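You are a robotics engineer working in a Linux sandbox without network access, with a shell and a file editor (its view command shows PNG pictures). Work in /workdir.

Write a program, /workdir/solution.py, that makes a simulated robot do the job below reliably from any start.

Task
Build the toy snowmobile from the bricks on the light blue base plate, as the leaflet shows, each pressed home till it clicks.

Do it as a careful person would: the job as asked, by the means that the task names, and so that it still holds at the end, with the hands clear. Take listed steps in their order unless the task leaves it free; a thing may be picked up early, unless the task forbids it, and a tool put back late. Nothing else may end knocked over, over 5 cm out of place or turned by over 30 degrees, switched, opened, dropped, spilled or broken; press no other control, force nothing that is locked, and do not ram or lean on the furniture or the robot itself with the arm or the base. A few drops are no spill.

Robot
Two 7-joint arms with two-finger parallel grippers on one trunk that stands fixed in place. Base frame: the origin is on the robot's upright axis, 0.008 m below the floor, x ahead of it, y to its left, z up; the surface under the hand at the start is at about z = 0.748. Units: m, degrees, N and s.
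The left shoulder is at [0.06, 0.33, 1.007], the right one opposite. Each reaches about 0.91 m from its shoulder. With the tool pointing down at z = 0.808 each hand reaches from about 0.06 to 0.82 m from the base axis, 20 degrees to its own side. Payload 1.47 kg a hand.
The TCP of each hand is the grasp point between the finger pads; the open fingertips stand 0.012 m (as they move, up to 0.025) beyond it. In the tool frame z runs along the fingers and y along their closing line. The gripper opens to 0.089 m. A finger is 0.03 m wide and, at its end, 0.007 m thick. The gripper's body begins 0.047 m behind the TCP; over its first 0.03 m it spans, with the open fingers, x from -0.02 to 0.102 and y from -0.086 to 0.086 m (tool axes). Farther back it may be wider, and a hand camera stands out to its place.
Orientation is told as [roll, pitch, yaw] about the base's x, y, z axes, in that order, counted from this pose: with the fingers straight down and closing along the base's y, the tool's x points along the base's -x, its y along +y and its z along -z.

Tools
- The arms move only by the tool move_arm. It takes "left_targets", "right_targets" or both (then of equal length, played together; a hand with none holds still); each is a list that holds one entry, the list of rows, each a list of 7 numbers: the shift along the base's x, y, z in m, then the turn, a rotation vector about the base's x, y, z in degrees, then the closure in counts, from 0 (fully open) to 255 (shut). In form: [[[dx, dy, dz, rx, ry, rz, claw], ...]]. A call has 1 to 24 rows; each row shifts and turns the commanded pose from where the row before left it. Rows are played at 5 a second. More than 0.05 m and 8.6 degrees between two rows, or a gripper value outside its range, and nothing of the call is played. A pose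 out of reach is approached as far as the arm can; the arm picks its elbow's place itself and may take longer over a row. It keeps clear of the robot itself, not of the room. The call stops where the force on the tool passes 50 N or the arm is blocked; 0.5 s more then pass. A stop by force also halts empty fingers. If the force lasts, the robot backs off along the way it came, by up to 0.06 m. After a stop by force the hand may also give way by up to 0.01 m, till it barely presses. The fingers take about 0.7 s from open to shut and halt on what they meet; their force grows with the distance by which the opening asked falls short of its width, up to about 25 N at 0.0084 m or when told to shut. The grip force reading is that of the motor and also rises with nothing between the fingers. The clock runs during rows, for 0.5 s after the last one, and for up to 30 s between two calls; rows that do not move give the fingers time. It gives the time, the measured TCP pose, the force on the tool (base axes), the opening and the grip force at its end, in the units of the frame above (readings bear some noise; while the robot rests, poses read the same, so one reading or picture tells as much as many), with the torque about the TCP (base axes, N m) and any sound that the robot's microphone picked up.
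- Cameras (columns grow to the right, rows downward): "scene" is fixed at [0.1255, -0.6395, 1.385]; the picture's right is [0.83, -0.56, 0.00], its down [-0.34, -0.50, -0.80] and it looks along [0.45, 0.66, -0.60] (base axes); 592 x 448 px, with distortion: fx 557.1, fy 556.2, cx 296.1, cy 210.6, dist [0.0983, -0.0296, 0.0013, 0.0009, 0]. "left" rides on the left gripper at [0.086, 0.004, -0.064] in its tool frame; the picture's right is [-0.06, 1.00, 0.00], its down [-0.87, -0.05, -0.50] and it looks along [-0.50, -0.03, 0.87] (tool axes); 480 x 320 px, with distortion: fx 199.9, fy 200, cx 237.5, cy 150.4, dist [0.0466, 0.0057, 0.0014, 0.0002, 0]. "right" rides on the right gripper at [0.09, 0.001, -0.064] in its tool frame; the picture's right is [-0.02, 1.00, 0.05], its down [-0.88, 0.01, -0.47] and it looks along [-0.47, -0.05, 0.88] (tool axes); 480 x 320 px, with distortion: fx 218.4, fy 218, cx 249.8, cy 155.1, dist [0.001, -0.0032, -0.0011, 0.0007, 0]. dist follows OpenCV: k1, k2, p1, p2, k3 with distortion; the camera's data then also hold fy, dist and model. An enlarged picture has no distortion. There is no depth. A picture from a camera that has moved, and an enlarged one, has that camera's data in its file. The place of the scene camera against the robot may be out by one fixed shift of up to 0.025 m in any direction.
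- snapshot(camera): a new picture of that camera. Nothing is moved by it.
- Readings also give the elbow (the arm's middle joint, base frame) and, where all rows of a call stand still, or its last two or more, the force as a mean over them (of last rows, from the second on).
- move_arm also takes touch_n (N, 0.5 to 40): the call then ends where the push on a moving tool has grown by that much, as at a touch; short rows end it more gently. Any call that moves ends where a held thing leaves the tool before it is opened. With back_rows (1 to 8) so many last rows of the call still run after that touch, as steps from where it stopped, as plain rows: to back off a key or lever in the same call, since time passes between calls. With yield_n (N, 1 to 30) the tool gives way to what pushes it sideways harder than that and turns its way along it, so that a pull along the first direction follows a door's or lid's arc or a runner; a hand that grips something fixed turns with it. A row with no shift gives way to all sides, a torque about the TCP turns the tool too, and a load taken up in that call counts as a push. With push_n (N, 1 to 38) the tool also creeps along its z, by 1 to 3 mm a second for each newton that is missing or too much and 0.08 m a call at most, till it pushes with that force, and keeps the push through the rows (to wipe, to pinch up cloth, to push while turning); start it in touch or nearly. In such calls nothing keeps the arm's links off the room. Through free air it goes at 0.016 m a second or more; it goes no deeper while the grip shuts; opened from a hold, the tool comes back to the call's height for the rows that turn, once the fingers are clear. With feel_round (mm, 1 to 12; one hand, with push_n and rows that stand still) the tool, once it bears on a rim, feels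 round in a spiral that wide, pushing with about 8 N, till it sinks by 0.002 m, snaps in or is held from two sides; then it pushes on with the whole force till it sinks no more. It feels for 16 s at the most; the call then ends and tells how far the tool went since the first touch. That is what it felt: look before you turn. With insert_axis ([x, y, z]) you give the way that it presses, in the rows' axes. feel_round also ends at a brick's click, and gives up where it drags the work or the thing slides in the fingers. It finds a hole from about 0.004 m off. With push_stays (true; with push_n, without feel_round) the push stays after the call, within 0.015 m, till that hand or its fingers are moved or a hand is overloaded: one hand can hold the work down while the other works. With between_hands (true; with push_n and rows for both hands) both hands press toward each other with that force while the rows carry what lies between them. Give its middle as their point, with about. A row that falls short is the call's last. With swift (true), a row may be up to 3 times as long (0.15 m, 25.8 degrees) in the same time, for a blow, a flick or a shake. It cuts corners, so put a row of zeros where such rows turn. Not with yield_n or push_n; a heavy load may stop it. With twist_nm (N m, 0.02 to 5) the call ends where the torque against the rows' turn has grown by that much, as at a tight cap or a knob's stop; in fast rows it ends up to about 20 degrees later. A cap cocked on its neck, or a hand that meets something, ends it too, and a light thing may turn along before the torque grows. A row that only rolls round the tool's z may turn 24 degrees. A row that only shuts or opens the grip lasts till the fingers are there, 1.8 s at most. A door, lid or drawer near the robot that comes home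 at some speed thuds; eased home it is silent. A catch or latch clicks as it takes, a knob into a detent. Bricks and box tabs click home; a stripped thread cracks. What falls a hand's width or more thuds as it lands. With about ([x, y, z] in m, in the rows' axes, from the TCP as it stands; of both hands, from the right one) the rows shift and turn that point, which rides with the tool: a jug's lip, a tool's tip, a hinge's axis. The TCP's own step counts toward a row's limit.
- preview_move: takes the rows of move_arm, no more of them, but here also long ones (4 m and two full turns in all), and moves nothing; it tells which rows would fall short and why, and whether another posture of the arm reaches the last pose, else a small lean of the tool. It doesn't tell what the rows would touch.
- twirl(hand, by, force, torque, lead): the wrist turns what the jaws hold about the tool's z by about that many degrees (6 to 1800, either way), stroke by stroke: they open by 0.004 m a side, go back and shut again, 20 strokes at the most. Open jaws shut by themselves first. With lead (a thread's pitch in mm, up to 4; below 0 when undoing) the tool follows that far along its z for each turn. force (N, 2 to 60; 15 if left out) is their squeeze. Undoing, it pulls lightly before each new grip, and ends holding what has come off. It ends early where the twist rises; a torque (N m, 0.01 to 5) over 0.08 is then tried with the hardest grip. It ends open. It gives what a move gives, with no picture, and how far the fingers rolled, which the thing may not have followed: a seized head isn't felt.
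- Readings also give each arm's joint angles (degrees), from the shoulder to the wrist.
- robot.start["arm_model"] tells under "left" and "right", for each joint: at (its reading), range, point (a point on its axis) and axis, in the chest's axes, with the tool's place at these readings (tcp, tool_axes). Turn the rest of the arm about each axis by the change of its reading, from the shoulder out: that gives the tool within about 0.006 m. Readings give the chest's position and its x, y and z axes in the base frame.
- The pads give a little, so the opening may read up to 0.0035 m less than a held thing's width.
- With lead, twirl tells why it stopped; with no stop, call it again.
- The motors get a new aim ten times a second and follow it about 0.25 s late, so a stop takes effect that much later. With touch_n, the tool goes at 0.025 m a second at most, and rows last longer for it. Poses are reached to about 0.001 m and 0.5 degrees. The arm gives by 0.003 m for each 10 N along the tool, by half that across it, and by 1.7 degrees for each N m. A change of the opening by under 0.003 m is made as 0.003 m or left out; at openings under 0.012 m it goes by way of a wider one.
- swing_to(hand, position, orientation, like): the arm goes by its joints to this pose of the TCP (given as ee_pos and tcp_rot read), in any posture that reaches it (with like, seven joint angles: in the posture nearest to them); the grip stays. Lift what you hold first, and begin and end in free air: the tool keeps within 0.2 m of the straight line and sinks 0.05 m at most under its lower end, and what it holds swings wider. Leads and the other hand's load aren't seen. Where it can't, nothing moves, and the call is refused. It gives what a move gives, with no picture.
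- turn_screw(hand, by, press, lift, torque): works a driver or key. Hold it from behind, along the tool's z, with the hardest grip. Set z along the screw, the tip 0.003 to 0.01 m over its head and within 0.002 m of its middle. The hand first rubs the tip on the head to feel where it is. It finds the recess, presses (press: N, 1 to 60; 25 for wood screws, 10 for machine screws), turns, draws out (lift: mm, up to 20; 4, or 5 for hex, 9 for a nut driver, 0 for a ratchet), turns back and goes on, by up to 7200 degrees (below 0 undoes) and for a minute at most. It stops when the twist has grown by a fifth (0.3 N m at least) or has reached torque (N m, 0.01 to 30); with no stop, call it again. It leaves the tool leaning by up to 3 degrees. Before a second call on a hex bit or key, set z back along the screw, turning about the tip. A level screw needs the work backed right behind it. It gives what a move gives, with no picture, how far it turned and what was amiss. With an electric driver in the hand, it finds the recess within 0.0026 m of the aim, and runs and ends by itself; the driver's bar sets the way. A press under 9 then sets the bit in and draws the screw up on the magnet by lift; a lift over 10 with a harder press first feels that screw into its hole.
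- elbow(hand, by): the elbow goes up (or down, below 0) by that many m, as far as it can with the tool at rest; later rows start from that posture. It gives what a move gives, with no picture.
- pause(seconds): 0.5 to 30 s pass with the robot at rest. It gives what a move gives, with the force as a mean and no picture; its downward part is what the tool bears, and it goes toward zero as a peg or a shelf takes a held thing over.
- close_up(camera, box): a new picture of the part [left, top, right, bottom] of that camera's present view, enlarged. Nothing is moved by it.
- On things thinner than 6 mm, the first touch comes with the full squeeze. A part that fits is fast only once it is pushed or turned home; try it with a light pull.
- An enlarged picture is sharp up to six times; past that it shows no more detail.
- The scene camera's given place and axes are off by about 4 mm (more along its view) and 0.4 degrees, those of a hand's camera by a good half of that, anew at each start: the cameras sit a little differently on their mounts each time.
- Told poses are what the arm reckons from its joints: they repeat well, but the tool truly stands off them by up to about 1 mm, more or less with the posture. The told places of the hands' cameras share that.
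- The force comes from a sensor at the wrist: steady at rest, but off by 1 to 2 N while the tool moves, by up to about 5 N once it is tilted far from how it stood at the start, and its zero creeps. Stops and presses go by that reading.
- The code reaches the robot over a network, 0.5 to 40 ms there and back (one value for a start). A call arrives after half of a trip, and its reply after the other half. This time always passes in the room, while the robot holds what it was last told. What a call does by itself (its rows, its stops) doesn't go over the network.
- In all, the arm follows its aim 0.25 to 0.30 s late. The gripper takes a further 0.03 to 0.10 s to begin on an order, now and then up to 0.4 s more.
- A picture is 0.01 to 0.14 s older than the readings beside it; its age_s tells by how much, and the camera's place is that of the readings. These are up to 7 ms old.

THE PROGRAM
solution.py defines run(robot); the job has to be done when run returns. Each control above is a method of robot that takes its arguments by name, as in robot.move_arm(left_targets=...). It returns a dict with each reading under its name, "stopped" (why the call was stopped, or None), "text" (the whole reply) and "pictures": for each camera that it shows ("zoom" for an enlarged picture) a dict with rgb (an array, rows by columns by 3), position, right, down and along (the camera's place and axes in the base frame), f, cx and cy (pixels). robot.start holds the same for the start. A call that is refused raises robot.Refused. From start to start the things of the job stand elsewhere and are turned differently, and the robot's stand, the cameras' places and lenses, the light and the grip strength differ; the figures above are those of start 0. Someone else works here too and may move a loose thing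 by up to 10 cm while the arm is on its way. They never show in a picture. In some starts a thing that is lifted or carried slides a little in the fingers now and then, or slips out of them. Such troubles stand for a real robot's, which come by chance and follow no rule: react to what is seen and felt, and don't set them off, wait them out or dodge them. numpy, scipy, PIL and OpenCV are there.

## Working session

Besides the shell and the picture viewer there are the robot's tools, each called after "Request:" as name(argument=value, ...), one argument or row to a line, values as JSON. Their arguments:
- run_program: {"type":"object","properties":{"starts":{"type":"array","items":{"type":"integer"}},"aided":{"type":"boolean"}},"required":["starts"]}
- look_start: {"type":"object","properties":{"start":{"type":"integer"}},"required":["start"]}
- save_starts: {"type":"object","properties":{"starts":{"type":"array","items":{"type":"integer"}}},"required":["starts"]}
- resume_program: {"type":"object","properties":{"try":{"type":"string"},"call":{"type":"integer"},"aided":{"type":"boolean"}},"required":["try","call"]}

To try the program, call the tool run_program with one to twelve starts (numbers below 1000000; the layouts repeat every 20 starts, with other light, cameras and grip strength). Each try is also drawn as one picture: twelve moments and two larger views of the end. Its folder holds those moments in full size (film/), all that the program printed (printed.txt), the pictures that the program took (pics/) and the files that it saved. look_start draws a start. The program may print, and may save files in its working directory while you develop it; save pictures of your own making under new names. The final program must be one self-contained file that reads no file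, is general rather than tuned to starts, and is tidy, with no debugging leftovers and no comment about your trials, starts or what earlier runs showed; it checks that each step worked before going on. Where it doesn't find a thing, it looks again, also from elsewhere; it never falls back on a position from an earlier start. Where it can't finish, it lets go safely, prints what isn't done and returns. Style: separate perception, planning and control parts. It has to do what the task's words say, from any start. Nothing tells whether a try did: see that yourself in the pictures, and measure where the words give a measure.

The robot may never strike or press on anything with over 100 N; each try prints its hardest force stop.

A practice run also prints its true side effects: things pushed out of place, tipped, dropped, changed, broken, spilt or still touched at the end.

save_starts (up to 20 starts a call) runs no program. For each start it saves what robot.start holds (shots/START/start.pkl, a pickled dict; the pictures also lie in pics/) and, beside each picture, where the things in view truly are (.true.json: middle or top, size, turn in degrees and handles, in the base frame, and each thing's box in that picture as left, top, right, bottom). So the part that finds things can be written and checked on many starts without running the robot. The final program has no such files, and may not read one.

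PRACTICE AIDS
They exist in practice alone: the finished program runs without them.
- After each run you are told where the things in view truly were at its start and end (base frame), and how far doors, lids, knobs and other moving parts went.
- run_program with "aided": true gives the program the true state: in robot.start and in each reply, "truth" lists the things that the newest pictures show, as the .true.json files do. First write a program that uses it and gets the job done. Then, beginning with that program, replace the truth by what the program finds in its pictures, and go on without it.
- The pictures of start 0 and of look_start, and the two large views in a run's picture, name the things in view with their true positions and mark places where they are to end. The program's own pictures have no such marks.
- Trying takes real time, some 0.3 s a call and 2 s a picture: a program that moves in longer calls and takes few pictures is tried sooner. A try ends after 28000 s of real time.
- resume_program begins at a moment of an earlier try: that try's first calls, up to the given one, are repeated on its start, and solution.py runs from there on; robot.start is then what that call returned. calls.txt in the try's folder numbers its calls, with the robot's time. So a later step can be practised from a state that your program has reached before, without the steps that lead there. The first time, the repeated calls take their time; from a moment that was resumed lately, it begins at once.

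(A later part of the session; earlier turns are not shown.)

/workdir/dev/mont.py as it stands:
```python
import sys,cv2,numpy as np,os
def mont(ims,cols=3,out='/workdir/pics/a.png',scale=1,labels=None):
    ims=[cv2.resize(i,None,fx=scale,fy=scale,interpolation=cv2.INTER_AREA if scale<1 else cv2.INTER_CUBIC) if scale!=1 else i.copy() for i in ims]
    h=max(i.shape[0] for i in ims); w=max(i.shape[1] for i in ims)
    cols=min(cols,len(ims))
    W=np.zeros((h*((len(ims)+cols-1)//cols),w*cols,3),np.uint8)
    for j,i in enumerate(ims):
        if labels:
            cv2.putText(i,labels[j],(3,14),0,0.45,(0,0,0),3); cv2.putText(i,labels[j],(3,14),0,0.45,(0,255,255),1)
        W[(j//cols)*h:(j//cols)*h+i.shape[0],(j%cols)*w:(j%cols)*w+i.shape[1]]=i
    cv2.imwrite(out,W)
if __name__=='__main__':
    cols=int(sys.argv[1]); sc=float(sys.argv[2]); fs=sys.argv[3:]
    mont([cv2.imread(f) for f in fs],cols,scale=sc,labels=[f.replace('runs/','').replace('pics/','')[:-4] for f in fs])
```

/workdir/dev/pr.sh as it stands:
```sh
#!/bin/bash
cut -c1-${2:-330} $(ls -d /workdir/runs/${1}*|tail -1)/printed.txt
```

```bash
cd /workdir && head -1 runs/004_start0/printed.txt | cut -c1-1800; dev/pr.sh 004 | tail -n +2 | sed -e 's/ stop  {}//' -e 's/([0-9.]*s) t [0-9.]* //' -e 's/, /,/g'
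```

```text
{'stopped': None, 'text': 'right hand would fall short: row 3, 4 (row 3: joint 7 at its end (1 is at the shoulder); short by 0.001 m and 33.0 degrees; no clear posture reaches the last pose from here)', 'right hand would fall short': 'row 3, 4 (row 3: joint 7 at its end (1 is at the shoulder); short by 0.001 m and 33.0 degrees; no clear posture reaches the last pose from here)', 'truth': [{'name': 'light blue base plate', 'centre': [0.51, -0.061, 0.753], 'size': [0.16, 0.096, 0.011], 'yaw': 173.0, 'tilt': 0, 'foot_top_z': [0.748, 0.758]}, {'name': 'black one-by-four building plate', 'centre': [0.419, 0.22, 0.753], 'size': [0.064, 0.016, 0.011], 'yaw': 109.0, 'tilt': 0, 'foot_top_z': [0.748, 0.758]}, {'name': 'black one-by-four building plate', 'centre': [0.529, -0.244, 0.753], 'size': [0.064, 0.016, 0.011], 'yaw': 109.0, 'tilt': 0, 'foot_top_z': [0.748, 0.758]}, {'name': 'grey two-by-four building plate', 'centre': [0.454, 0.316, 0.753], 'size': [0.064, 0.032, 0.011], 'yaw': 106.0, 'tilt': 0, 'foot_top_z': [0.748, 0.758]}, {'name': 'black two-by-four brick', 'centre': [0.587, -0.258, 0.759], 'size': [0.064, 0.032, 0.023], 'yaw': 84.0, 'tilt': 0, 'foot_top_z': [0.748, 0.771]}, {'name': 'grey two-by-four brick', 'centre': [0.663, -0.294, 0.759], 'size': [0.064, 0.032, 0.023], 'yaw': -34.0, 'tilt': 0, 'foot_top_z': [0.748, 0.771]}, {'name': 'red two-by-six building plate', 'centre': [0.652, 0.303, 0.753], 'size': [0.096, 0.032, 0.011], 'yaw': 104.0, 'tilt': 0, 'foot_top_z': [0.748, 0.758]}, {'name': 'red two-by-two building plate', 'centre': [0.413, -0.243, 0.753], 'size': [0.032, 0.032, 0.011], 'yaw': 55.0, 'tilt': 0, 'foot_top_z': [0.748, 0.758]}, {'name': 'black two-by-three brick', 'centre': [0.42, -0.308, 0.759], 'size': [0.048, 0.032, 0.023], 'yaw': 162.0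, 'tilt': 0,
[3]  [0.5878,-0.2576,0.8511] [-0.1,-0.1,-96.1] F [0.1,0.2,-0.2] M [-0.03,0.01,0.0] w 0.0508 0.1
[6]  [0.5864,-0.2583,0.7814] [-0.1,0.0,-95.7] F [0.2,-0.1,0.1] M [0.01,0.03,0.0] w 0.0508 0.2
[7] settle [0.5877,-0.258,0.7786] [-0.1,0.0,-96.2] F [0.2,0.0,0.2] M [0.0,0.03,0.0] w 0.0508 0.1
[8] settle [0.5863,-0.2581,0.7785] [-0.1,0.0,-96.2] F [0.2,-0.2,0.0] M [0.04,0.02,0.0] w 0.0508 0.2
[9] settle [0.5869,-0.2583,0.7786] [0.6,0.2,-95.7] F [0.2,-0.1,0.1] M [0.01,0.04,0.0] w 0.0508 0.1
[10] settle [0.587,-0.2576,0.7789] [-0.1,0.0,-96.1] F [0.1,0.2,0.1] M [-0.03,0.02,0.0] w 0.0508 0.0
[11] settle [0.5872,-0.2575,0.7779] [-0.1,0.0,-96.2] F [0.2,-0.2,-0.1] M [0.03,0.02,0.0] w 0.0508 0.0
[14] grip 255 [0.5872,-0.2576,0.7779] [-0.1,0.0,-96.2] F [0.1,0.0,-0.1] M [0.0,0.01,0.0] w 0.0316 25.4
[17]  [0.5863,-0.2586,0.8502] [0.1,-0.3,-95.7] F [0.1,-0.2,-0.4] M [0.03,0.03,-0.01] w 0.0316 24.4
[20]  [0.543,-0.0657,0.8499] [0.2,0.0,-7.2] F [0.1,-0.3,-0.4] M [0.04,0.01,0.0] w 0.0316 24.9
[21]  [0.5416,-0.0643,0.7933] [-0.2,0.2,-7.2] F [-0.2,0.1,0.9] M [-0.01,0.07,0.0] w 0.0316 24.5
[22] settle [0.5416,-0.0647,0.7935] [0.1,-0.1,-6.8] F [-0.2,0.4,3.7] M [0.02,-0.01,0.0] w 0.0316 25.0
[23] settle [0.5421,-0.0647,0.7933] [-0.3,0.2,-6.7] F [-1.4,0.7,5.5] M [-0.03,0.26,-0.03] w 0.0316 24.6
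[24] settle [0.5423,-0.0652,0.7934] [0.1,0.3,-7.3] F [-2.1,-0.8,8.7] M [-0.09,0.34,-0.01] w 0.0316 24.6
[25] settle [0.5421,-0.065,0.7934] [0.2,-0.2,-6.8] F [-1.5,-0.6,10.3] M [-0.16,0.34,0.01] w 0.0316 25.3
[26] settle [0.5425,-0.0648,0.793] [0.1,-0.2,-7.3] F [-3.4,-1.9,14.0] M [-0.25,0.27,-0.02] w 0.0316 25.3
seated z 0.7848999999999999
[29] touch [0.5422,-0.0652,0.7925] [0.0,-0.3,-7.3] F [0.3,0.1,0.2] M [-0.02,0.0,0.01] w 0.0316 24.3 stop stopped in row 1 (right hand): the force on the tool changed by as much as was asked; the commanded pose now lies on the row's line,as far along as t {}
[32] push [0.5422,-0.0651,0.7923] [0.1,-0.3,-7.3] F [-0.2,-0.1,1.4] M [-0.01,0.05,0.01] w 0.0316 24.7
[33] push [0.5422,-0.0651,0.7923] [0.1,-0.3,-7.3] F [0.2,-0.2,2.0] M [0.02,0.02,0.0] w 0.0316 25.1
[34] push [0.5422,-0.0651,0.7921] [0.1,-0.3,-7.3] F [-0.9,-0.5,4.2] M [-0.03,0.08,0.01] w 0.0316 24.9
[35] push [0.5424,-0.065,0.7921] [0.1,-0.3,-7.3] F [-1.6,-0.9,6.0] M [-0.03,0.08,0.0] w 0.0316 25.5
[36] push [0.5424,-0.0651,0.792] [0.1,-0.4,-7.3] F [-1.4,-0.3,7.1] M [-0.01,0.07,-0.01] w 0.0316 25.2
[37] push [0.5424,-0.0651,0.792] [0.2,-0.4,-7.3] F [-2.5,-0.7,9.0] M [-0.03,0.1,0.01] w 0.0316 24.6
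[38] push [0.5426,-0.065,0.7919] [0.2,-0.4,-7.3] F [-3.0,-1.1,10.8] M [-0.05,0.16,-0.01] w 0.0316 24.7
[39] push [0.5426,-0.0649,0.7918] [0.1,-0.4,-7.3] F [-2.6,-1.9,12.1] M [-0.08,0.13,0.0] w 0.0316 25.0
[40] push [0.5427,-0.0648,0.7918] [0.1,-0.5,-7.3] F [-3.5,-2.4,13.9] M [-0.08,0.19,0.01] w 0.0316 25.3
[41] push [0.543,-0.0646,0.7917] [0.2,-0.5,-7.3] F [-4.0,-2.5,15.6] M [-0.11,0.17,0.01] w 0.0316 24.9
[42] push [0.5432,-0.0644,0.7916] [0.2,-0.5,-7.3] F [-4.3,-2.8,17.4] M [-0.11,0.21,0.02] w 0.0316 25.3
[43] push [0.5434,-0.0643,0.7916] [0.2,-0.5,-7.3] F [-4.6,-2.5,18.6] M [-0.11,0.22,0.01] w 0.0316 25.6
[44] push [0.5435,-0.0642,0.7914] [0.2,-0.5,-7.3] F [-5.4,-2.8,20.3] M [-0.14,0.25,0.02] w 0.0316 24.9
[45] push [0.544,-0.0638,0.7915] [0.3,-0.6,-7.3] F [-5.9,-3.1,22.0] M [-0.11,0.24,0.0] w 0.0316 25.1
[48]  [0.5446,-0.0637,0.7883] [-0.1,-0.1,-7.0] F [-5.4,-2.7,22.0] M [-0.1,0.17,-0.12] w 0.0316 24.8 stop  {'heard': 'click'}
[49] grip 110 [0.5446,-0.0637,0.7883] [-0.1,-0.1,-7.0] F [0.1,0.2,-0.1] M [-0.02,0.02,0.0] w 0.0505 0.0
[52]  [0.5381,-0.0666,0.8351] [-0.3,0.6,-7.0] F [-0.1,-0.1,-0.4] M [0.01,0.0,-0.01] w 0.0505 0.1
{'name': 'black two-by-four brick','centre': [0.545,-0.064,0.766],'size': [0.064,0.032,0.023],'yaw': 173.0,'tilt': 0,'foot_top_z': [0.754,0.777]}
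[56]  [0.5294,-0.2435,0.8513] [0.1,0.2,-70.7] F [-0.1,0.2,0.0] M [-0.03,-0.01,0.0] w 0.0335 0.1
[59]  [0.5292,-0.2442,0.7781] [-0.3,-0.2,-71.2] F [0.1,-0.1,-0.1] M [0.01,0.02,0.01] w 0.0335 0.0
[60] settle [0.5289,-0.2443,0.7736] [0.1,0.1,-70.7] F [0.1,0.1,-0.1] M [-0.02,0.01,0.0] w 0.0335 0.1
[61] settle [0.5288,-0.2436,0.7737] [0.1,-0.6,-71.2] F [0.3,-0.1,-0.1] M [0.02,0.04,0.0] w 0.0335 0.0
[62] settle [0.5297,-0.2442,0.7737] [0.2,0.1,-71.2] F [0.1,-0.1,-0.1] M [0.02,0.01,0.0] w 0.0335 0.1
[63] settle [0.5289,-0.2435,0.7745] [-0.1,0.5,-70.7] F [0.0,0.0,-0.2] M [0.0,0.01,0.0] w 0.0335 0.0
[64] settle [0.5289,-0.2444,0.7736] [-0.2,-0.2,-71.2] F [0.3,-0.1,0.0] M [0.02,0.04,0.0] w 0.0335 0.0
[67] grip 255 [0.529,-0.2446,0.7736] [-0.2,-0.2,-71.2] F [0.1,0.0,0.0] M [0.01,0.02,0.01] w 0.0155 24.6
[70]  [0.5282,-0.2435,0.8495] [0.0,-0.2,-71.1] F [0.1,0.1,-0.1] M [-0.01,0.01,0.0] w 0.0155 25.0
[73]  [0.4657,-0.0312,0.8509] [-0.1,-0.1,-6.6] F [0.3,-0.2,-0.6] M [0.03,0.04,0.0] w 0.0155 24.9
[74]  [0.4656,-0.031,0.7886] [0.1,-0.1,-7.2] F [-0.1,0.2,-0.1] M [-0.02,-0.01,0.0] w 0.0155 25.2
[75] settle [0.4649,-0.0323,0.787] [0.1,0.0,-7.1] F [0.2,0.0,-0.1] M [0.01,0.04,0.0] w 0.0155 25.1
[76] settle [0.4658,-0.0311,0.7872] [0.1,0.0,-7.1] F [-0.1,0.2,-0.3] M [-0.03,-0.01,0.0] w 0.0155 24.9
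[77] settle [0.4646,-0.0305,0.7871] [-0.4,0.2,-6.6] F [0.0,0.0,-0.5] M [0.0,-0.01,0.0] w 0.0155 24.9
[78] settle [0.4656,-0.0314,0.788] [0.1,0.0,-7.1] F [0.0,0.2,0.0] M [-0.03,0.0,0.0] w 0.0155 24.9
[79] settle [0.4657,-0.0314,0.7868] [0.0,0.0,-7.1] F [0.0,0.2,-0.3] M [-0.02,0.01,0.0] w 0.0155 24.7
seated z 0.7803
[82] touch [0.4652,-0.0321,0.7842] [0.0,0.0,-7.1] F [0.1,0.0,0.1] M [-0.01,0.02,0.0] w 0.0155 24.9 stop stopped in row 6 (right hand): the force on the tool changed by as much as was asked; the commanded pose now lies on the row's line,as far along as t {}
[85] push [0.4656,-0.0319,0.7842] [0.0,-0.2,-7.1] F [-0.1,-0.1,2.0] M [-0.02,-0.04,0.0] w 0.0155 24.5
[86] push [0.4657,-0.0317,0.7841] [0.0,-0.2,-7.2] F [-1.1,-0.8,4.9] M [-0.01,0.04,0.0] w 0.0155 25.0
[87] push [0.4662,-0.0314,0.7839] [0.1,-0.2,-7.2] F [-2.0,-1.2,7.7] M [-0.02,0.08,0.01] w 0.0155 25.0
[88] push [0.4666,-0.0311,0.7839] [0.2,-0.3,-7.1] F [0.6,0.2,5.8] M [0.05,0.08,-0.01] w 0.0155 24.8
[89] push [0.4668,-0.0308,0.7842] [0.3,-0.3,-7.1] F [0.8,0.7,6.6] M [0.05,0.1,-0.02] w 0.0155 25.2
[90] push [0.467,-0.0306,0.7842] [0.3,-0.3,-7.2] F [-1.9,-1.5,11.9] M [0.01,0.06,-0.01] w 0.0155 24.9
[91] push [0.4671,-0.0304,0.7841] [0.3,-0.3,-7.1] F [-2.2,-1.7,13.1] M [0.0,0.18,0.07] w 0.0155 25.4
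[92] push [0.4674,-0.0304,0.7841] [0.3,-0.4,-7.1] F [-2.1,-2.3,14.5] M [0.02,0.29,0.06] w 0.0155 25.0
[93] push [0.4675,-0.0302,0.784] [0.3,-0.4,-7.2] F [-3.2,-3.0,16.7] M [0.0,0.29,0.07] w 0.0155 25.1
[94] push [0.4675,-0.0302,0.7839] [0.5,-0.4,-7.1] F [-2.5,-2.0,17.3] M [0.02,0.27,0.03] w 0.0155 24.8
[95] push [0.4676,-0.03,0.7839] [0.5,-0.4,-7.1] F [-4.5,-2.7,19.9] M [-0.09,0.07,-0.03] w 0.0155 25.1
[96] push [0.4677,-0.0299,0.7838] [0.3,-0.5,-7.1] F [-2.7,-2.2,18.9] M [-0.07,0.22,-0.03] w 0.0155 24.7
[97] push [0.4676,-0.0296,0.7836] [0.3,-0.5,-7.1] F [-3.8,-2.8,20.4] M [-0.11,0.0,-0.06] w 0.0155 24.5
[98] push [0.4677,-0.0295,0.7834] [0.3,-0.4,-7.1] F [-4.8,-3.4,22.8] M [-0.15,0.03,-0.07] w 0.0155 24.9
[101]  [0.4678,-0.0294,0.7833] [0.0,-0.2,-7.1] F [-5.9,-4.1,25.5] M [-0.14,0.02,0.01] w 0.0155 25.0
[102] grip 160 [0.4683,-0.0289,0.7833] [0.0,-0.1,-7.1] F [-0.1,0.2,0.1] M [-0.02,-0.01,0.0] w 0.0329 0.1
[105]  [0.4617,-0.0349,0.8349] [-0.2,0.6,-7.2] F [-0.1,0.1,-0.1] M [-0.01,0.0,0.01] w 0.0329 0.1
{'name': 'black one-by-four building plate','centre': [0.467,-0.027,0.763],'size': [0.064,0.016,0.011],'yaw': 171.0,'tilt': 1,'foot_top_z': [0.758,0.769]}
[109]  [0.4144,-0.2429,0.8503] [-0.1,0.2,-124.6] F [0.1,-0.1,0.1] M [0.01,0.02,0.0] w 0.0508 0.1
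[112]  [0.4133,-0.2429,0.7783] [0.0,-0.2,-124.9] F [0.3,-0.2,-0.1] M [0.03,0.04,0.0] w 0.0508 0.2
[113] settle [0.4123,-0.2429,0.7731] [0.0,-0.2,-125.0] F [0.1,0.1,0.0] M [-0.01,0.02,0.0] w 0.0508 0.0
[114] settle [0.4139,-0.2425,0.7731] [0.0,0.3,-125.0] F [0.1,0.1,-0.1] M [0.0,0.0,0.01] w 0.0508 0.1
[115] settle [0.4128,-0.2434,0.7739] [0.0,-0.2,-125.0] F [0.2,0.1,0.1] M [-0.02,0.03,0.0] w 0.0508 0.1
[116] settle [0.4128,-0.2434,0.774] [0.0,-0.1,-125.0] F [0.1,-0.1,0.0] M [0.02,0.02,0.0] w 0.0508 0.2
[117] settle [0.4135,-0.2428,0.7732] [0.0,-0.1,-125.0] F [0.0,-0.1,0.0] M [0.01,0.0,0.01] w 0.0508 0.0
[120] grip 255 [0.4128,-0.2422,0.7733] [0.0,0.4,-125.0] F [-0.1,0.1,-0.1] M [0.0,-0.01,0.0] w 0.0316 25.0
[123]  [0.4138,-0.2437,0.8495] [0.0,-0.2,-125.0] F [0.1,0.1,0.0] M [-0.02,0.01,0.0] w 0.0316 24.6
[126]  [0.4598,-0.0712,0.8491] [-0.1,0.0,-7.3] F [0.2,-0.1,0.0] M [0.02,0.03,0.0] w 0.0316 25.0
[127]  [0.4603,-0.0698,0.7887] [0.0,-0.1,-6.8] F [0.2,0.1,0.2] M [-0.01,0.03,0.0] w 0.0316 24.8
[128] settle [0.4602,-0.072,0.7861] [-0.1,0.0,-6.8] F [0.1,0.2,-0.1] M [-0.03,0.01,0.0] w 0.0316 24.7
[129] settle [0.4607,-0.0709,0.7871] [-0.1,0.0,-7.3] F [-0.1,0.1,-0.1] M [-0.01,-0.01,0.0] w 0.0316 24.9
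[130] settle [0.4605,-0.0712,0.7868] [0.4,-0.2,-6.8] F [0.2,-0.1,-0.1] M [0.02,0.03,0.0] w 0.0316 24.8
[131] settle [0.4598,-0.0706,0.787] [-0.1,0.0,-6.8] F [0.1,-0.1,-0.2] M [0.02,0.02,0.0] w 0.0316 24.6
[132] settle [0.4608,-0.0711,0.7869] [-0.1,0.0,-7.3] F [0.1,0.1,-0.2] M [-0.01,0.03,0.0] w 0.0316 25.3
seated z 0.7798999999999999
[135] touch [0.4612,-0.0713,0.7838] [-0.1,0.0,-7.3] F [0.0,0.0,0.1] M [-0.01,0.0,0.0] w 0.0316 25.3 stop stopped in row 7 (right hand): the force on the tool changed by as much as was asked; the commanded pose now lies on the row's line,as far along as t {}
[138] push [0.4613,-0.0711,0.7837] [0.0,0.0,-7.3] F [-0.3,-0.3,2.3] M [0.03,0.03,0.01] w 0.0316 25.0
[139] push [0.4614,-0.0711,0.7837] [0.0,0.0,-7.2] F [-1.3,-0.9,5.1] M [-0.03,0.09,0.02] w 0.0316 24.7
[140] push [0.4614,-0.071,0.7837] [0.0,0.0,-7.3] F [-0.9,-0.4,6.0] M [0.09,0.08,0.02] w 0.0316 24.4
[141] push [0.4616,-0.071,0.7837] [0.0,0.0,-7.2] F [-2.5,-1.5,10.0] M [-0.14,0.18,0.0] w 0.0316 25.0
[142] push [0.4617,-0.0709,0.7836] [0.0,0.0,-7.2] F [-1.5,-0.1,8.9] M [-0.12,0.15,-0.02] w 0.0316 24.9
[143] push [0.4622,-0.0706,0.7836] [0.0,0.0,-7.2] F [-1.6,0.0,10.2] M [-0.14,0.19,-0.02] w 0.0316 24.9
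[144] push [0.4626,-0.0703,0.7839] [0.1,-0.1,-7.3] F [-1.2,-1.0,12.0] M [0.05,0.13,0.02] w 0.0316 24.4
[145] push [0.4627,-0.0703,0.7839] [0.1,-0.1,-7.3] F [-2.1,-1.1,14.4] M [-0.13,0.2,0.03] w 0.0316 24.8
[146] push [0.4628,-0.0703,0.7838] [0.1,0.0,-7.3] F [-3.1,-2.0,16.4] M [-0.09,0.25,0.05] w 0.0316 25.0
[147] push [0.463,-0.0702,0.7837] [0.1,-0.1,-7.3] F [-4.5,-3.3,19.3] M [-0.11,0.24,-0.01] w 0.0316 24.4
[148] push [0.4631,-0.0701,0.7835] [0.1,-0.2,-7.3] F [-5.4,-3.4,21.3] M [-0.18,0.25,0.05] w 0.0316 24.8
[149] push [0.4632,-0.07,0.7835] [0.1,-0.3,-7.3] F [-5.0,-3.5,20.9] M [-0.04,0.22,0.01] w 0.0316 25.2
[150] push [0.4639,-0.0697,0.7835] [0.2,-0.3,-7.3] F [-6.1,-3.6,24.5] M [-0.16,0.19,-0.01] w 0.0316 25.1
[151] push [0.4639,-0.0697,0.7835] [0.2,-0.4,-7.3] F [-5.9,-3.6,24.5] M [-0.14,0.22,-0.01] w 0.0316 24.8
[154]  [0.4641,-0.0697,0.7832] [0.2,-0.2,-7.0] F [-6.3,-4.8,27.9] M [-0.23,0.15,-0.07] w 0.0316 25.7
[155] grip 110 [0.4642,-0.0698,0.7831] [0.1,-0.1,-7.0] F [0.0,0.1,0.1] M [-0.01,0.01,0.01] w 0.0508 0.0
[158]  [0.4574,-0.0723,0.8354] [0.0,0.5,-7.1] F [0.0,0.0,-0.2] M [0.0,0.01,0.0] w 0.0508 0.1
{'name': 'red two-by-two building plate','centre': [0.465,-0.07,0.763],'size': [0.032,0.032,0.011],'yaw': 173.0,'tilt': 0,'foot_top_z': [0.758,0.769]}
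```

```bash
cd /workdir && python3 dev/mont.py 4 0.95 $(ls runs/004_start0/pics/*zoom.png | head -20)
```

```text
(no output)
```

View /workdir/pics/a.png

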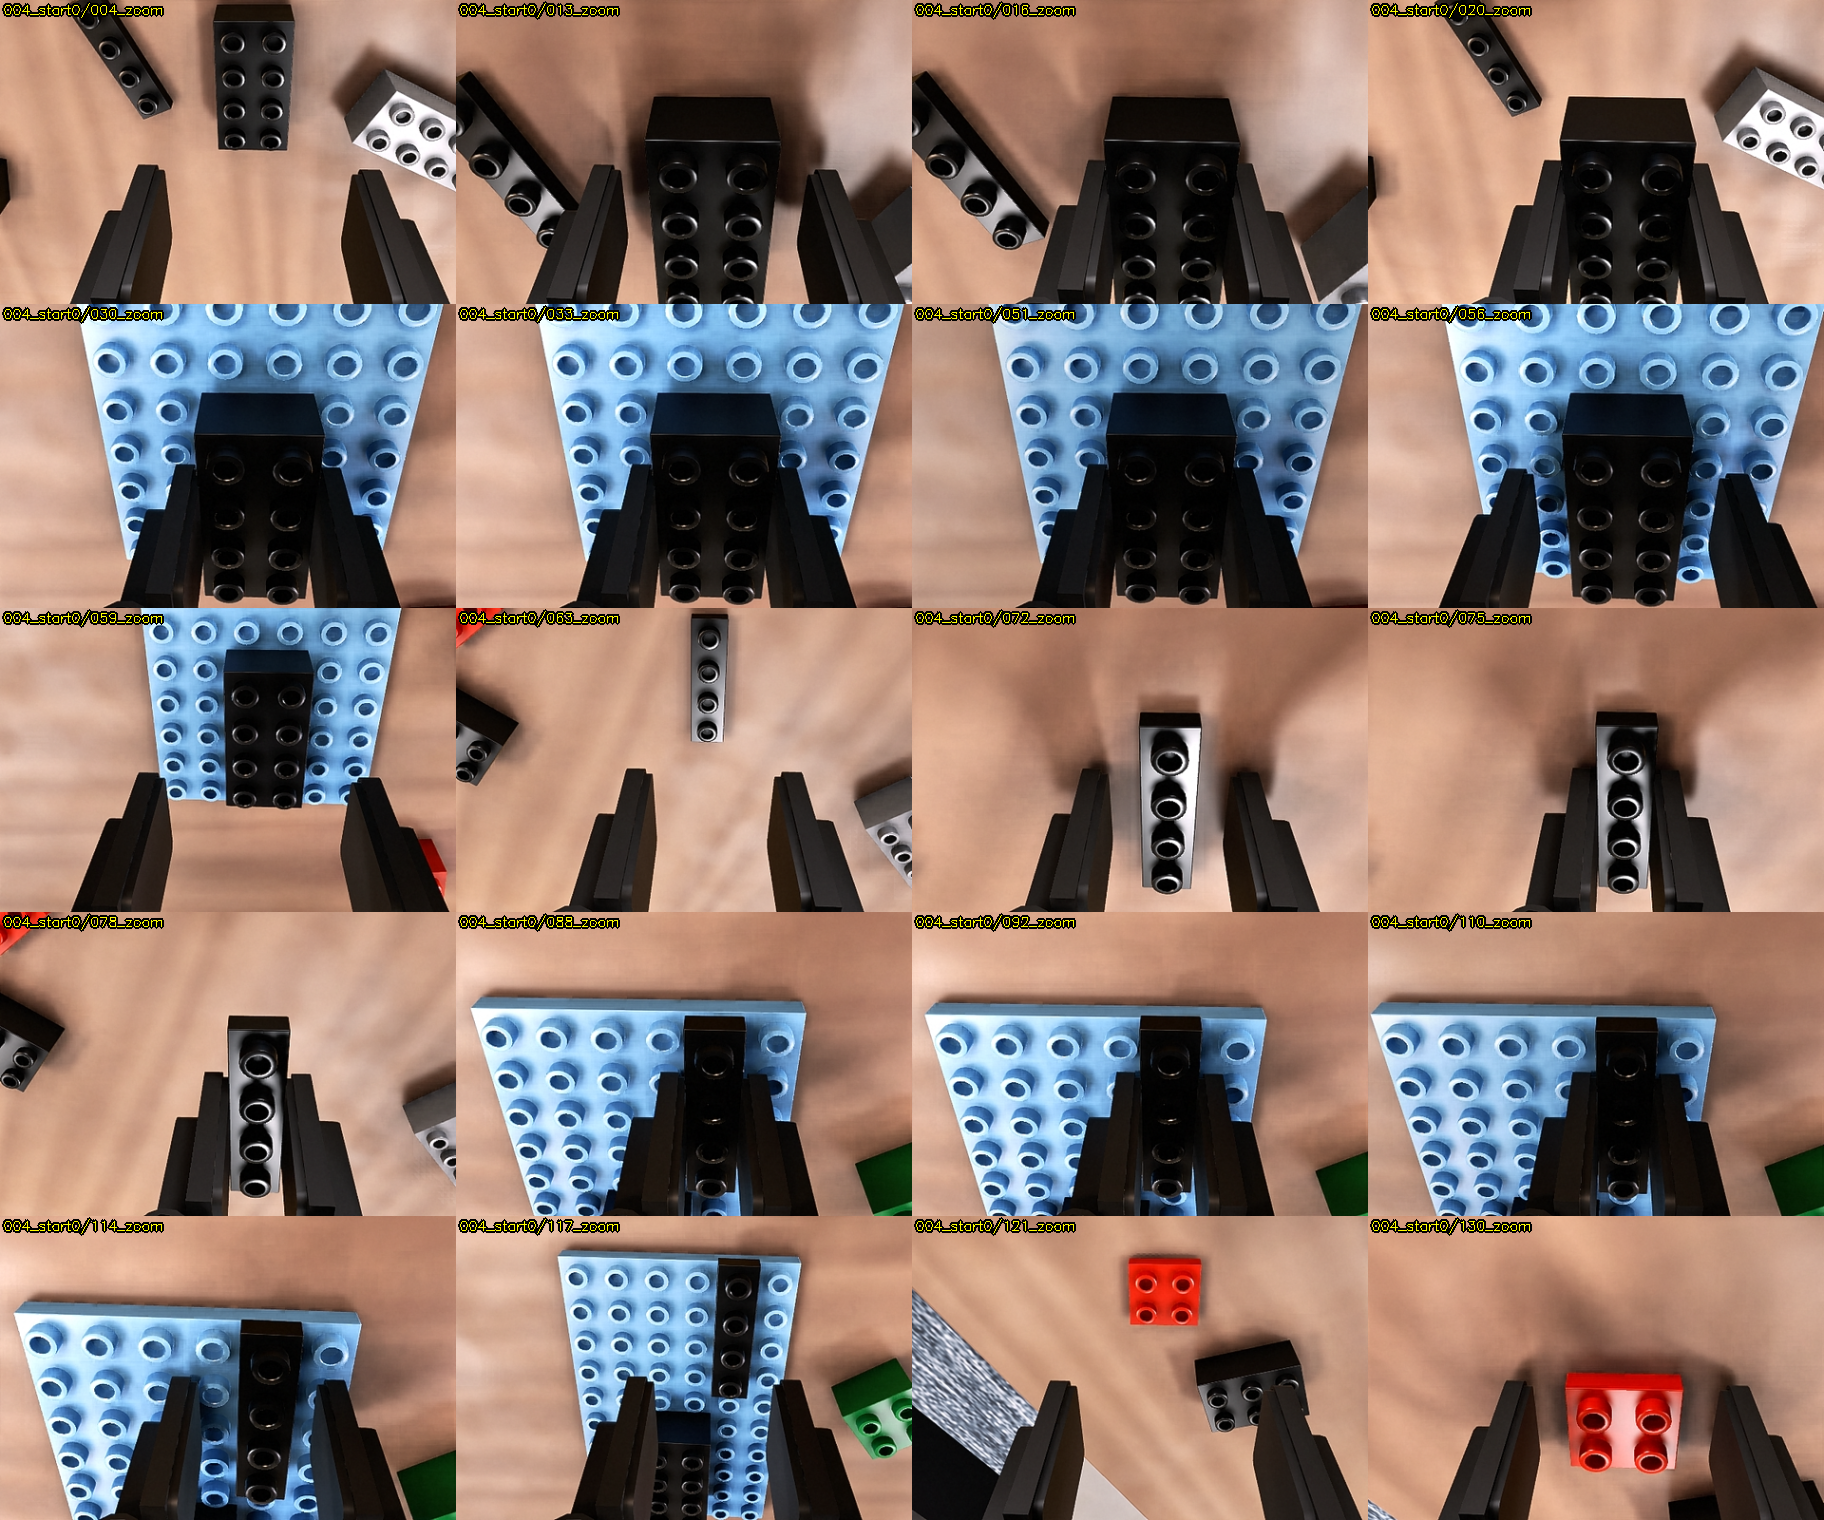

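```bash
cd /workdir && mkdir -p src && cat > src/a_geometry.py <<'EOF'
"""Builds the leaflet's toy snowmobile on the light blue base plate.

Parts of this file: geometry and the model, perception, planning, control, and the job that ties them together.
Lengths are in metres, angles in degrees, poses are 4 x 4 matrices in the robot's base frame.
"""
from dataclasses import dataclass, field
from functools import cached_property, lru_cache

import cv2
import numpy as np
from scipy.optimize import least_squares, linear_sum_assignment
from scipy.spatial.transform import Rotation

# ---------------------------------------------------------------------------------------------------------------
# Geometry
# ---------------------------------------------------------------------------------------------------------------

MM = 0.001
UP = np.array([0.0, 0.0, 1.0])


def pose_at(x=0.0, y=0.0, z=0.0, yaw=0.0):
    c, s = np.cos(np.radians(yaw)), np.sin(np.radians(yaw))
    return np.array([[c, -s, 0, x], [s, c, 0, y], [0, 0, 1, z], [0, 0, 0, 1.0]])


def pose_from(rotation, position):
    pose = np.eye(4)
    pose[:3, :3], pose[:3, 3] = rotation, position
    return pose


def pose_from_twist(twist):
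    """The pose for a shift and a rotation vector in radians."""
    return pose_from(cv2.Rodrigues(np.asarray(twist[3:], float))[0], twist[:3])


def twist_of(pose):
    return np.r_[pose[:3, 3], Rotation.from_matrix(pose[:3, :3]).as_rotvec()]


def inverse(pose):
    return pose_from(pose[:3, :3].T, -pose[:3, :3].T @ pose[:3, 3])


def carry(pose, points):
    return np.asarray(points, float) @ pose[:3, :3].T + pose[:3, 3]


def shifted(pose, shift):
    return pose_from(pose[:3, :3], pose[:3, 3] + shift)


def yaw_of(pose):
    return float(np.degrees(np.arctan2(pose[1, 0] - pose[0, 1], pose[0, 0] + pose[1, 1])))


def tilt_of(pose):
    return float(np.degrees(np.arccos(np.clip(pose[2, 2], -1, 1))))


def wrap(angle, period=360.0):
    return (angle + period / 2) % period - period / 2


def unit(vectors):
    return vectors / np.maximum(np.linalg.norm(vectors, axis=-1, keepdims=True), 1e-12)


@dataclass
class Solid:
    """A convex body: all points p with normals @ p <= offsets."""
    normals: np.ndarray
    offsets: np.ndarray
    corners: np.ndarray

    @staticmethod
    def box(low, high):
        corners = np.array([[x, y, z] for x in (low[0], high[0]) for y in (low[1], high[1]) for z in (low[2], high[2])])
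        return Solid(np.vstack([np.eye(3), -np.eye(3)]), np.r_[high, -np.asarray(low)], corners)

    def placed(self, pose):
        normals = self.normals @ pose[:3, :3].T
        return Solid(normals, self.offsets + normals @ pose[:3, 3], carry(pose, self.corners))

    def gap(self, points):
        """How far each point is outside at least; below zero it is inside."""
        return (points @ self.normals.T - self.offsets).max(axis=-1)

    def hides(self, points, eye, grown=0.0):
        """Tells for each point whether the line of sight from the eye to it passes through the body."""
        room = self.offsets + grown - points @ self.normals.T
        rate = (eye - points) @ self.normals.T
        rate = np.where(np.abs(rate) < 1e-12, 1e-12, rate)
        cut = room / rate
        return np.where(rate < 0, cut, 0).max(axis=1).clip(0) < np.where(rate > 0, cut, 1).min(axis=1).clip(None, 1)


# ---------------------------------------------------------------------------------------------------------------
# The bricks and the leaflet's model
# ---------------------------------------------------------------------------------------------------------------

PITCH = 16 * MM
LAYER = 6.4 * MM
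PLAY = 0.2 * MM
STUD_HEIGHT = 4.2 * MM
STUD_RADIUS = 4.7 * MM
STUD_BORE = 3.0 * MM
SLOPE_LIP = 3.4 * MM


@dataclass(frozen=True)
class Kind:
    """A kind of brick. Its frame is in the middle of its underside; a slope falls toward its +x."""
    name: str
    colour: str
    length: int
    width: int
    layers: int
    sloped: bool = False

    @cached_property
    def size(self):
        return np.array([self.length * PITCH - 2 * PLAY, self.width * PITCH - 2 * PLAY, self.layers * LAYER])

    @property
    def period(self):
        """The smallest turn that leaves it looking the same."""
        return 360 if self.sloped else 90 if self.length == self.width else 180

    @cached_property
    def profile(self):
        """The corners of its side, as x and z, anticlockwise."""
        x, z = self.size[0] / 2, self.size[2]
        front = [(x, SLOPE_LIP), (PITCH - PLAY - x, z)] if self.sloped else [(x, z)]
        return np.array([(-x, 0), (x, 0), *front, (-x, z)])

    @cached_property
    def studs(self):
        """The middles of the studs' tops."""
        return np.array([[(i + 0.5 - self.length / 2) * PITCH, (j + 0.5 - self.width / 2) * PITCH,
                          self.size[2] + STUD_HEIGHT]
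                         for i in range(1 if self.sloped else self.length) for j in range(self.width)])

    @cached_property
    def solid(self):
        along = unit(np.roll(self.profile, -1, axis=0) - self.profile)
        normals = np.vstack([np.c_[along[:, 1], np.zeros(len(along)), -along[:, 0]], [0, 1, 0], [0, -1, 0]])
        corners = np.array([[x, side * self.size[1] / 2, z] for side in (1, -1) for x, z in self.profile])
        return Solid(normals, (corners @ normals.T).max(axis=0), corners)


BASE = Kind("light blue base plate", "blue", 10, 6, 1)
SKI = Kind("black 1x4 plate", "black", 4, 1, 1)
GREY_PLATE = Kind("grey 2x4 plate", "grey", 4, 2, 1)
GREY_BRICK = Kind("grey 2x4 brick", "grey", 4, 2, 3)
TRACK = Kind("black 2x4 brick", "black", 4, 2, 3)
SHORT_DECK = Kind("red 2x2 plate", "red", 2, 2, 1)
LONG_DECK = Kind("red 2x6 plate", "red", 6, 2, 1)
HOOD = Kind("red 2x3 slope", "red", 3, 2, 3, sloped=True)
ENGINE = Kind("red 2x2 brick", "red", 2, 2, 3)
SEAT = Kind("black 2x3 brick", "black", 3, 2, 3)
RIDER = Kind("green 2x2 brick", "green", 2, 2, 3)
SCREEN = Kind("white 2x2 slope", "white", 2, 2, 3, sloped=True)
HELMET = Kind("yellow 2x2 brick", "yellow", 2, 2, 3)


@dataclass(frozen=True)
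class Place:
    """Where the leaflet puts a brick: its middle in studs from the base plate's corner, and its layer above it."""
    step: int
    kind: Kind
    column: float
    row: float
    layer: int
    turn: float = 0.0

    @cached_property
    def pose(self):
        return pose_at((self.column - BASE.length / 2) * PITCH, (self.row - BASE.width / 2) * PITCH,
                       (self.layer + 1) * LAYER, self.turn)


LEAFLET = (
    Place(2, SKI, 8, 1.5, 0), Place(2, SKI, 8, 4.5, 0),
    Place(3, GREY_PLATE, 3, 3, 0),
    Place(4, GREY_BRICK, 7, 3, 1, turn=90), Place(4, TRACK, 3, 3, 1),
    Place(5, SHORT_DECK, 2, 3, 4), Place(5, LONG_DECK, 6, 3, 4),
    Place(6, HOOD, 7.5, 3, 5), Place(6, ENGINE, 5, 3, 5), Place(6, SEAT, 2.5, 3, 5),
    Place(7, RIDER, 3, 3, 8), Place(7, SCREEN, 6, 3, 8),
    Place(8, HELMET, 3, 3, 11),
)

EOF
cat > src/b_fit.py <<'EOF'

# ---------------------------------------------------------------------------------------------------------------
# Perception: pictures, and fitting known shapes to their edges
# ---------------------------------------------------------------------------------------------------------------

@dataclass
class View:
    """An undistorted picture, its camera's pose (x right, y down, z along) and the bodies that block it."""
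    rgb: np.ndarray
    camera: np.ndarray
    focal: float
    centre: np.ndarray
    blockers: list = field(default_factory=list)

    @property
    def eye(self):
        return self.camera[:3, 3]

    @cached_property
    def tones(self):
        """The picture with its dark tones spread out, so that edges on black bricks count too."""
        return cv2.GaussianBlur(np.log(self.rgb.astype(np.float32) + 40), (0, 0), 0.7)

    def project(self, points):
        local = (points - self.eye) @ self.camera[:3, :3]
        return self.focal * local[..., :2] / np.maximum(local[..., 2:], 1e-3) + self.centre

    def rays(self, pixels):
        flat = (np.asarray(pixels, float) - self.centre) / self.focal
        return np.concatenate([flat, np.ones_like(flat[..., :1])], axis=-1) @ self.camera[:3, :3].T

    def on_level(self, pixels, z):
        rays = self.rays(pixels)
        return self.eye + rays * (z - self.eye[2]) / np.minimum(rays[..., 2:], -1e-3)

    def frames(self, pixels, border=0.0):
        rows, columns = self.rgb.shape[:2]
        return ((pixels >= border) & (pixels <= np.array([columns, rows]) - 1 - border)).all(axis=-1)

    def shows(self, points, border=2.0):
        seen = self.frames(self.project(points), border)
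        for solid in self.blockers:
            seen[seen] = ~solid.hides(points[seen], self.eye)
        return seen

    def pixels_per_metre(self, point):
        return self.focal / max((point - self.eye) @ self.camera[:3, 2], 0.02)


def sample(image, pixels):
    """The image's values at an array of pixel positions of any shape."""
    flat = np.asarray(pixels, np.float32).reshape(-1, 2)
    padded = np.concatenate([flat, np.zeros((1024 - len(flat) % 1024, 2), np.float32)]).reshape(-1, 1024, 2)
    values = cv2.remap(image, padded, None, cv2.INTER_LINEAR, borderMode=cv2.BORDER_REPLICATE)
    return values.reshape(-1, *image.shape[2:])[:len(flat)].reshape(*np.shape(pixels)[:-1], *image.shape[2:])


@dataclass
class Edges:
    """Points on a shape's edges, each with its direction, the normals of its two faces and its edge's number."""
    points: np.ndarray
    tangents: np.ndarray
    faces: np.ndarray
    number: np.ndarray
    on_stud: np.ndarray

    def __getitem__(self, chosen):
        return Edges(*(column[chosen] for column in vars(self).values()))

    def __len__(self):
        return len(self.points)

    def placed(self, pose):
        turn = pose[:3, :3].T
        return Edges(carry(pose, self.points), self.tangents @ turn, self.faces @ turn, self.number, self.on_stud)

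    @staticmethod
    def of(points, tangents, faces, on_stud=False):
        count = len(points)
        return Edges(points, np.broadcast_to(tangents, (count, 3)), np.broadcast_to(faces, (count, 2, 3)),
                     np.zeros(count, int), np.full(count, on_stud))

    @staticmethod
    def line(start, end, faces, spacing):
        count = max(2, round(np.linalg.norm(end - start) / spacing))
        return Edges.of(start + np.outer((np.arange(count) + 0.5) / count, end - start), unit(end - start), faces)

    @staticmethod
    def ring(middle, radius, spacing):
        count = 4 * max(2, round(np.pi * radius / spacing / 2))
        angles = np.arange(count) * 2 * np.pi / count
        outward = np.c_[np.cos(angles), np.sin(angles), np.zeros(count)]
        return Edges.of(middle + radius * outward, np.cross(UP, outward), np.array([UP, UP]), on_stud=True)

    @staticmethod
    def join(groups):
        joined = Edges(*(np.concatenate(columns) for columns in zip(*(vars(group).values() for group in groups))))
        firsts = np.cumsum([0] + [group.number.max(initial=0) + 1 for group in groups[:-1]])
        joined.number = joined.number + np.repeat(firsts, [len(group) for group in groups])
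        return joined


@lru_cache(maxsize=None)
def edges_of(kind, spacing):
    normals, corners, count = kind.solid.normals, kind.solid.corners, len(kind.profile)
    groups = []
    for i in range(count):
        after = (i + 1) % count
        groups += [Edges.line(corners[i], corners[after], normals[[i, count]], spacing),
                   Edges.line(corners[count + i], corners[count + after], normals[[i, count + 1]], spacing),
                   Edges.line(corners[after], corners[count + after], normals[[i, after]], spacing)]
    groups += [Edges.ring(stud, radius, 1.3 * spacing) for stud in kind.studs for radius in (STUD_RADIUS, STUD_BORE)]
    return Edges.join(groups)


class Shape:
    """Upright bricks that are joined to one body, each as its kind and its pose in the body's frame."""

    def __init__(self, parts, spacing=1.5 * MM):
        self.solids = [kind.solid.placed(pose) for kind, pose in parts]
        studs = np.vstack([carry(pose, kind.studs) for kind, pose in parts])
        self.studs = studs[self.bare(studs)]
        edges = Edges.join([edges_of(kind, spacing).placed(pose) for kind, pose in parts])
        self.edges = edges[self.bare(edges.points)]

    def bare(self, points):
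        return np.all([solid.gap(points) > -0.1 * MM for solid in self.solids], axis=0)

    def hidden_by_studs(self, points, eye):
        sight = eye - points
        rise = np.where(np.abs(sight[:, 2:]) < 1e-6, 1e-6, sight[:, 2:])
        top = (self.studs[:, 2] - 0.1 * MM - points[:, 2:]) / rise
        foot = top - STUD_HEIGHT / rise
        first, last = np.minimum(top, foot).clip(0), np.maximum(top, foot)
        dx, dy = self.studs[:, 0] - points[:, :1], self.studs[:, 1] - points[:, 1:2]
        run = np.maximum((sight[:, :2] ** 2).sum(axis=1, keepdims=True), 1e-12)
        nearest = np.clip((dx * sight[:, :1] + dy * sight[:, 1:2]) / run, first, last)
        miss = np.hypot(dx - nearest * sight[:, :1], dy - nearest * sight[:, 1:2])
        return ((last > first) & (miss < STUD_RADIUS + 0.3 * MM)).any(axis=1)

    def facing(self, eye):
        """The edges that the shape itself does not hide from an eye given in its own frame."""
        edges = self.edges
        edges = edges[(np.einsum("nfk,nk->nf", edges.faces, unit(eye - edges.points)) > 0.08).any(axis=1)]
        for solid in self.solids:
            edges = edges[~solid.hides(edges.points, eye, grown=-0.05 * MM)]
        return edges[~self.hidden_by_studs(edges.points, eye)]

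    def seen(self, view, pose):
        edges = self.facing(carry(inverse(pose), view.eye))
        return edges[view.shows(carry(pose, edges.points))]


@lru_cache(maxsize=None)
def shape_of(kind, spacing=1.5 * MM):
    return Shape([(kind, np.eye(4))], spacing)


def trace(view, edges, pose):
    """Where edge points fall in a picture, and the direction across the edge there."""
    pixels = view.project(carry(pose, edges.points))
    along = unit(view.project(carry(pose, edges.points + 1e-4 * edges.tangents)) - pixels)
    return pixels, np.c_[-along[:, 1], along[:, 0]]


def find_steps(view, pixels, across, reach):
    """Looks up to reach pixels across each edge point for a step in tone; gives its distance and its clearness."""
    steps = np.arange(-np.ceil(reach) - 2, np.ceil(reach) + 2.1, 0.5 if reach < 6 else 1.0)
    line = pixels[:, None] + steps[None, :, None] * across[:, None]
    along = np.c_[across[:, 1], -across[:, 0]][:, None]
    profile = sum(sample(view.tones, line + side * along) for side in (-1.2, 0.0, 1.2)) / 3
    slope = np.linalg.norm(profile[:, 2:] - profile[:, :-2], axis=2) / (steps[2] - steps[0])
    before, here, after, steps_here = slope[:, :-2], slope[:, 1:-1], slope[:, 2:], steps[2:-2]
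    peak = (here >= before) & (here > after)
    merit = peak * np.sqrt(here) * np.exp(-0.5 * (steps_here / reach) ** 2)
    best = (np.arange(len(pixels)), merit.argmax(axis=1))
    bend = np.minimum(before[best] - 2 * here[best] + after[best], -1e-9)
    distance = steps_here[best[1]] + (steps[1] - steps[0]) * np.clip(0.5 * (before[best] - after[best]) / bend, -1, 1)
    strength = here[best] * peak[best]
    return distance, strength ** 2 / (strength ** 2 + 0.04 ** 2)


@dataclass
class Fit:
    pose: np.ndarray
    support: float
    count: int


ON_TABLE = np.array([0.05, 0.05, 1e-6, 1e-6, 1e-6, 1.0])
FREE = np.array([0.05, 0.05, 0.05, 1.0, 1.0, 1.0])


def fit_shape(shape, views, guess, reach, leeway=ON_TABLE):
    """Moves a shape from a guess that is at most reach off till its edges lie on those in the pictures.

    leeway is the doubt in the guess: three shifts and three turns (radians), along the axes of the base frame.
    """
    pose = guess
    seen = [(view, shape.seen(view, pose)) for view in views]
    seen = [(view, edges) for view, edges in seen if len(edges) >= 10]
    if not seen:
        return Fit(guess, 0.0, 0)
    scales = [view.pixels_per_metre(pose[:3, 3]) for view, _ in seen]
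    rounds = 3 + max(0, int(np.ceil(np.log(reach * max(scales) / 1.5) / np.log(1.4))))
    for done in range(rounds):
        if done == rounds - 3 and reach > MM:
            seen = [(view, shape.seen(view, pose)) for view, _ in seen]
        rows, misses, weights, spans = [], [], [], []
        for (view, edges), scale in zip(seen, scales):
            span = max(1.5, reach * scale / 1.4 ** done)
            pixels, across = trace(view, edges, pose)
            distance, clearness = find_steps(view, pixels, across, span)
            points = carry(pose, edges.points)
            depth = (points - view.eye) @ view.camera[:3, 2]
            pull = np.c_[across * view.focal, -(across * (pixels - view.centre)).sum(axis=1)] / depth[:, None]
            pull = pull @ view.camera[:3, :3].T
            rows.append(np.c_[pull, np.cross(points - pose[:3, 3], pull)])
            misses.append(distance)
            weights.append(clearness)
            spans.append(np.full(len(edges), span))
        rows, misses, weights, spans = map(np.concatenate, (rows, misses, weights, spans))
        strayed = np.r_[pose[:3, 3] - guess[:3, 3], twist_of(pose @ inverse(guess))[3:]]
        step = np.zeros(6)
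        for softness in (0.8, 0.5, 0.35, 0.3):
            trust = weights / (1 + ((misses - rows @ step) / (softness * spans)) ** 2) ** 2 / spans ** 2
            step = np.linalg.solve(rows.T @ (rows * trust[:, None]) + np.diag(leeway ** -2.0),
                                   rows.T @ (trust * misses) - strayed / leeway ** 2)
        pose = pose_from(cv2.Rodrigues(step[3:])[0] @ pose[:3, :3], pose[:3, 3] + step[:3])
    support = (weights * np.exp(-0.5 * ((misses - rows @ step) / 0.8) ** 2)).sum() / max(len(weights), 1)
    return Fit(pose, float(support), len(weights))

EOF
cat > dev/v.py <<'EOF'
import glob,json,os,sys
sys.path.insert(0,'/workdir/dev')
from mont import mont
_src=''.join(open(f).read() for f in sorted(glob.glob('/workdir/src/[a-y]_*.py')))
for a,b in json.loads(os.environ.get('SUB','[]')):
    assert a in _src,a
    _src=_src.replace(a,b)
open('/tmp/_all.py','w').write(_src)
exec(compile(_src,'/tmp/_all.py','exec'))
def load(f):
    c=json.load(open(f[:-4]+'.json')); rgb=cv2.imread(f)[...,::-1].copy()
    R=np.c_[c['right'],c['down'],c['along']]; u,_,vt=np.linalg.svd(R)
    if 'dist' in c:
        K=np.array([[c['f'],0,c['cx']],[0,c['fy'],c['cy']],[0,0,1]]); K2=K.copy(); K2[1,1]=c['f']
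        rgb=cv2.undistort(rgb,K,np.array(c['dist']),None,K2)
    return View(rgb,pose_from(u@vt,c['position']),c['f'],np.array([c['cx'],c['cy']]))
def draw(view,items,s=2,r=1):
    im=cv2.resize(view.rgb[...,::-1],None,fx=s,fy=s,interpolation=cv2.INTER_CUBIC)
    for k,(shape,pose) in enumerate(items):
        e=shape.seen(view,pose)
        if not len(e): continue
        for p in (view.project(carry(pose,e.points))+0.5)*s-0.5:
            cv2.circle(im,(int(round(p[0])),int(round(p[1]))),r,[(0,255,0),(255,0,255),(0,255,255)][k%3],-1)
    return im
def fmt(p):
    return f"{np.round(p[:3,3]*1000,2)} {np.round(Rotation.from_matrix(p[:3,:3]).as_euler('xyz',degrees=True),2)}"
np.set_printoptions(suppress=True,linewidth=200,precision=4)
EOF
cat > dev/t1.py <<'EOF'
from v import *
import time
ims=[]
for f in ['003_start0/pics/003_zoom','003_start0/pics/005_right','003_start0/pics/006_zoom','003_start0/pics/007_zoom','004_start0/pics/030_zoom','004_start0/pics/033_zoom','004_start0/pics/051_zoom','004_start0/pics/056_zoom','004_start0/pics/059_zoom']:
    v=load(f'runs/{f}.png'); t=time.time()
    g=pose_at(0.51,-0.061,0.748,173)
    items=[]
    if f.startswith('004'):
        b=fit_shape(shape_of(TRACK),[v],pose_at(0.543,-0.064,0.756,173),5*MM,np.array([.05,.05,.01,.001,.001,1]))
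        b=fit_shape(shape_of(TRACK),[v],b.pose,1*MM,np.array([.05,.05,.01,.01,.01,1]))
        items=[(shape_of(TRACK),b.pose)]; im=draw(v,items)
        print('    brick',fmt(b.pose),b.support)
        v.blockers=[TRACK.solid.placed(b.pose)]
    r=fit_shape(shape_of(BASE),[v],g,4*MM)
    r=fit_shape(shape_of(BASE),[v],r.pose,2*MM,FREE)
    print(f,fmt(r.pose),r.support,r.count,time.time()-t)
    v.blockers=[]
    ims.append(draw(v,[(shape_of(BASE),r.pose)]+items))
mont([ims[i] for i in (0,3,4,7)],2)
EOF
python3 dev/t1.py
```

```text
003_start0/pics/003_zoom [510.77 -58.46 746.5 ] [  0.    -0.09 172.63] 0.9158140049794025 1447 0.0681297779083252
003_start0/pics/005_right [510.63 -58.61 746.41] [ -0.01  -0.03 172.59] 0.8240238722353045 1813 0.06097531318664551
003_start0/pics/006_zoom [510.72 -58.47 746.38] [ -0.02  -0.08 172.61] 0.8729618891282791 1200 0.052657127380371094
003_start0/pics/007_zoom [510.41 -58.39 746.82] [  0.05  -0.07 172.7 ] 0.6409468519857574 187 0.03239250183105469
    brick [545.01 -62.45 756.63] [  0.2   0.  172.8] 0.7557446720074793
004_start0/pics/030_zoom [512.02 -59.25 746.71] [ -0.04  -0.   172.64] 0.6453769481283078 835 0.06673550605773926
    brick [544.6  -62.96 756.23] [  0.29  -0.02 172.86] 0.7591861566086551
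004_start0/pics/033_zoom [512.12 -58.9  746.68] [ -0.03   0.01 172.81] 0.6391934019567325 847 0.06692838668823242
    brick [547.16 -61.68 755.05] [  0.14   0.14 172.81] 0.7421676623685175
004_start0/pics/051_zoom [509.2  -58.6  749.25] [ -2.19  -1.61 171.78] 0.23745265205808824 795 0.06332993507385254
    brick [547.39 -61.4  752.39] [ -0.04   0.   172.99] 0.861975201329585
004_start0/pics/056_zoom [508.33 -60.45 746.32] [  0.5    0.57 172.3 ] 0.2396648298109113 771 0.06357669830322266
    brick [547.44 -61.28 752.32] [ -0.01   0.13 172.95] 0.8760786616993697
004_start0/pics/059_zoom [508.08 -60.9  747.41] [ -0.49  -0.33 173.19] 0.3406582825452164 711 0.05719804763793945
```

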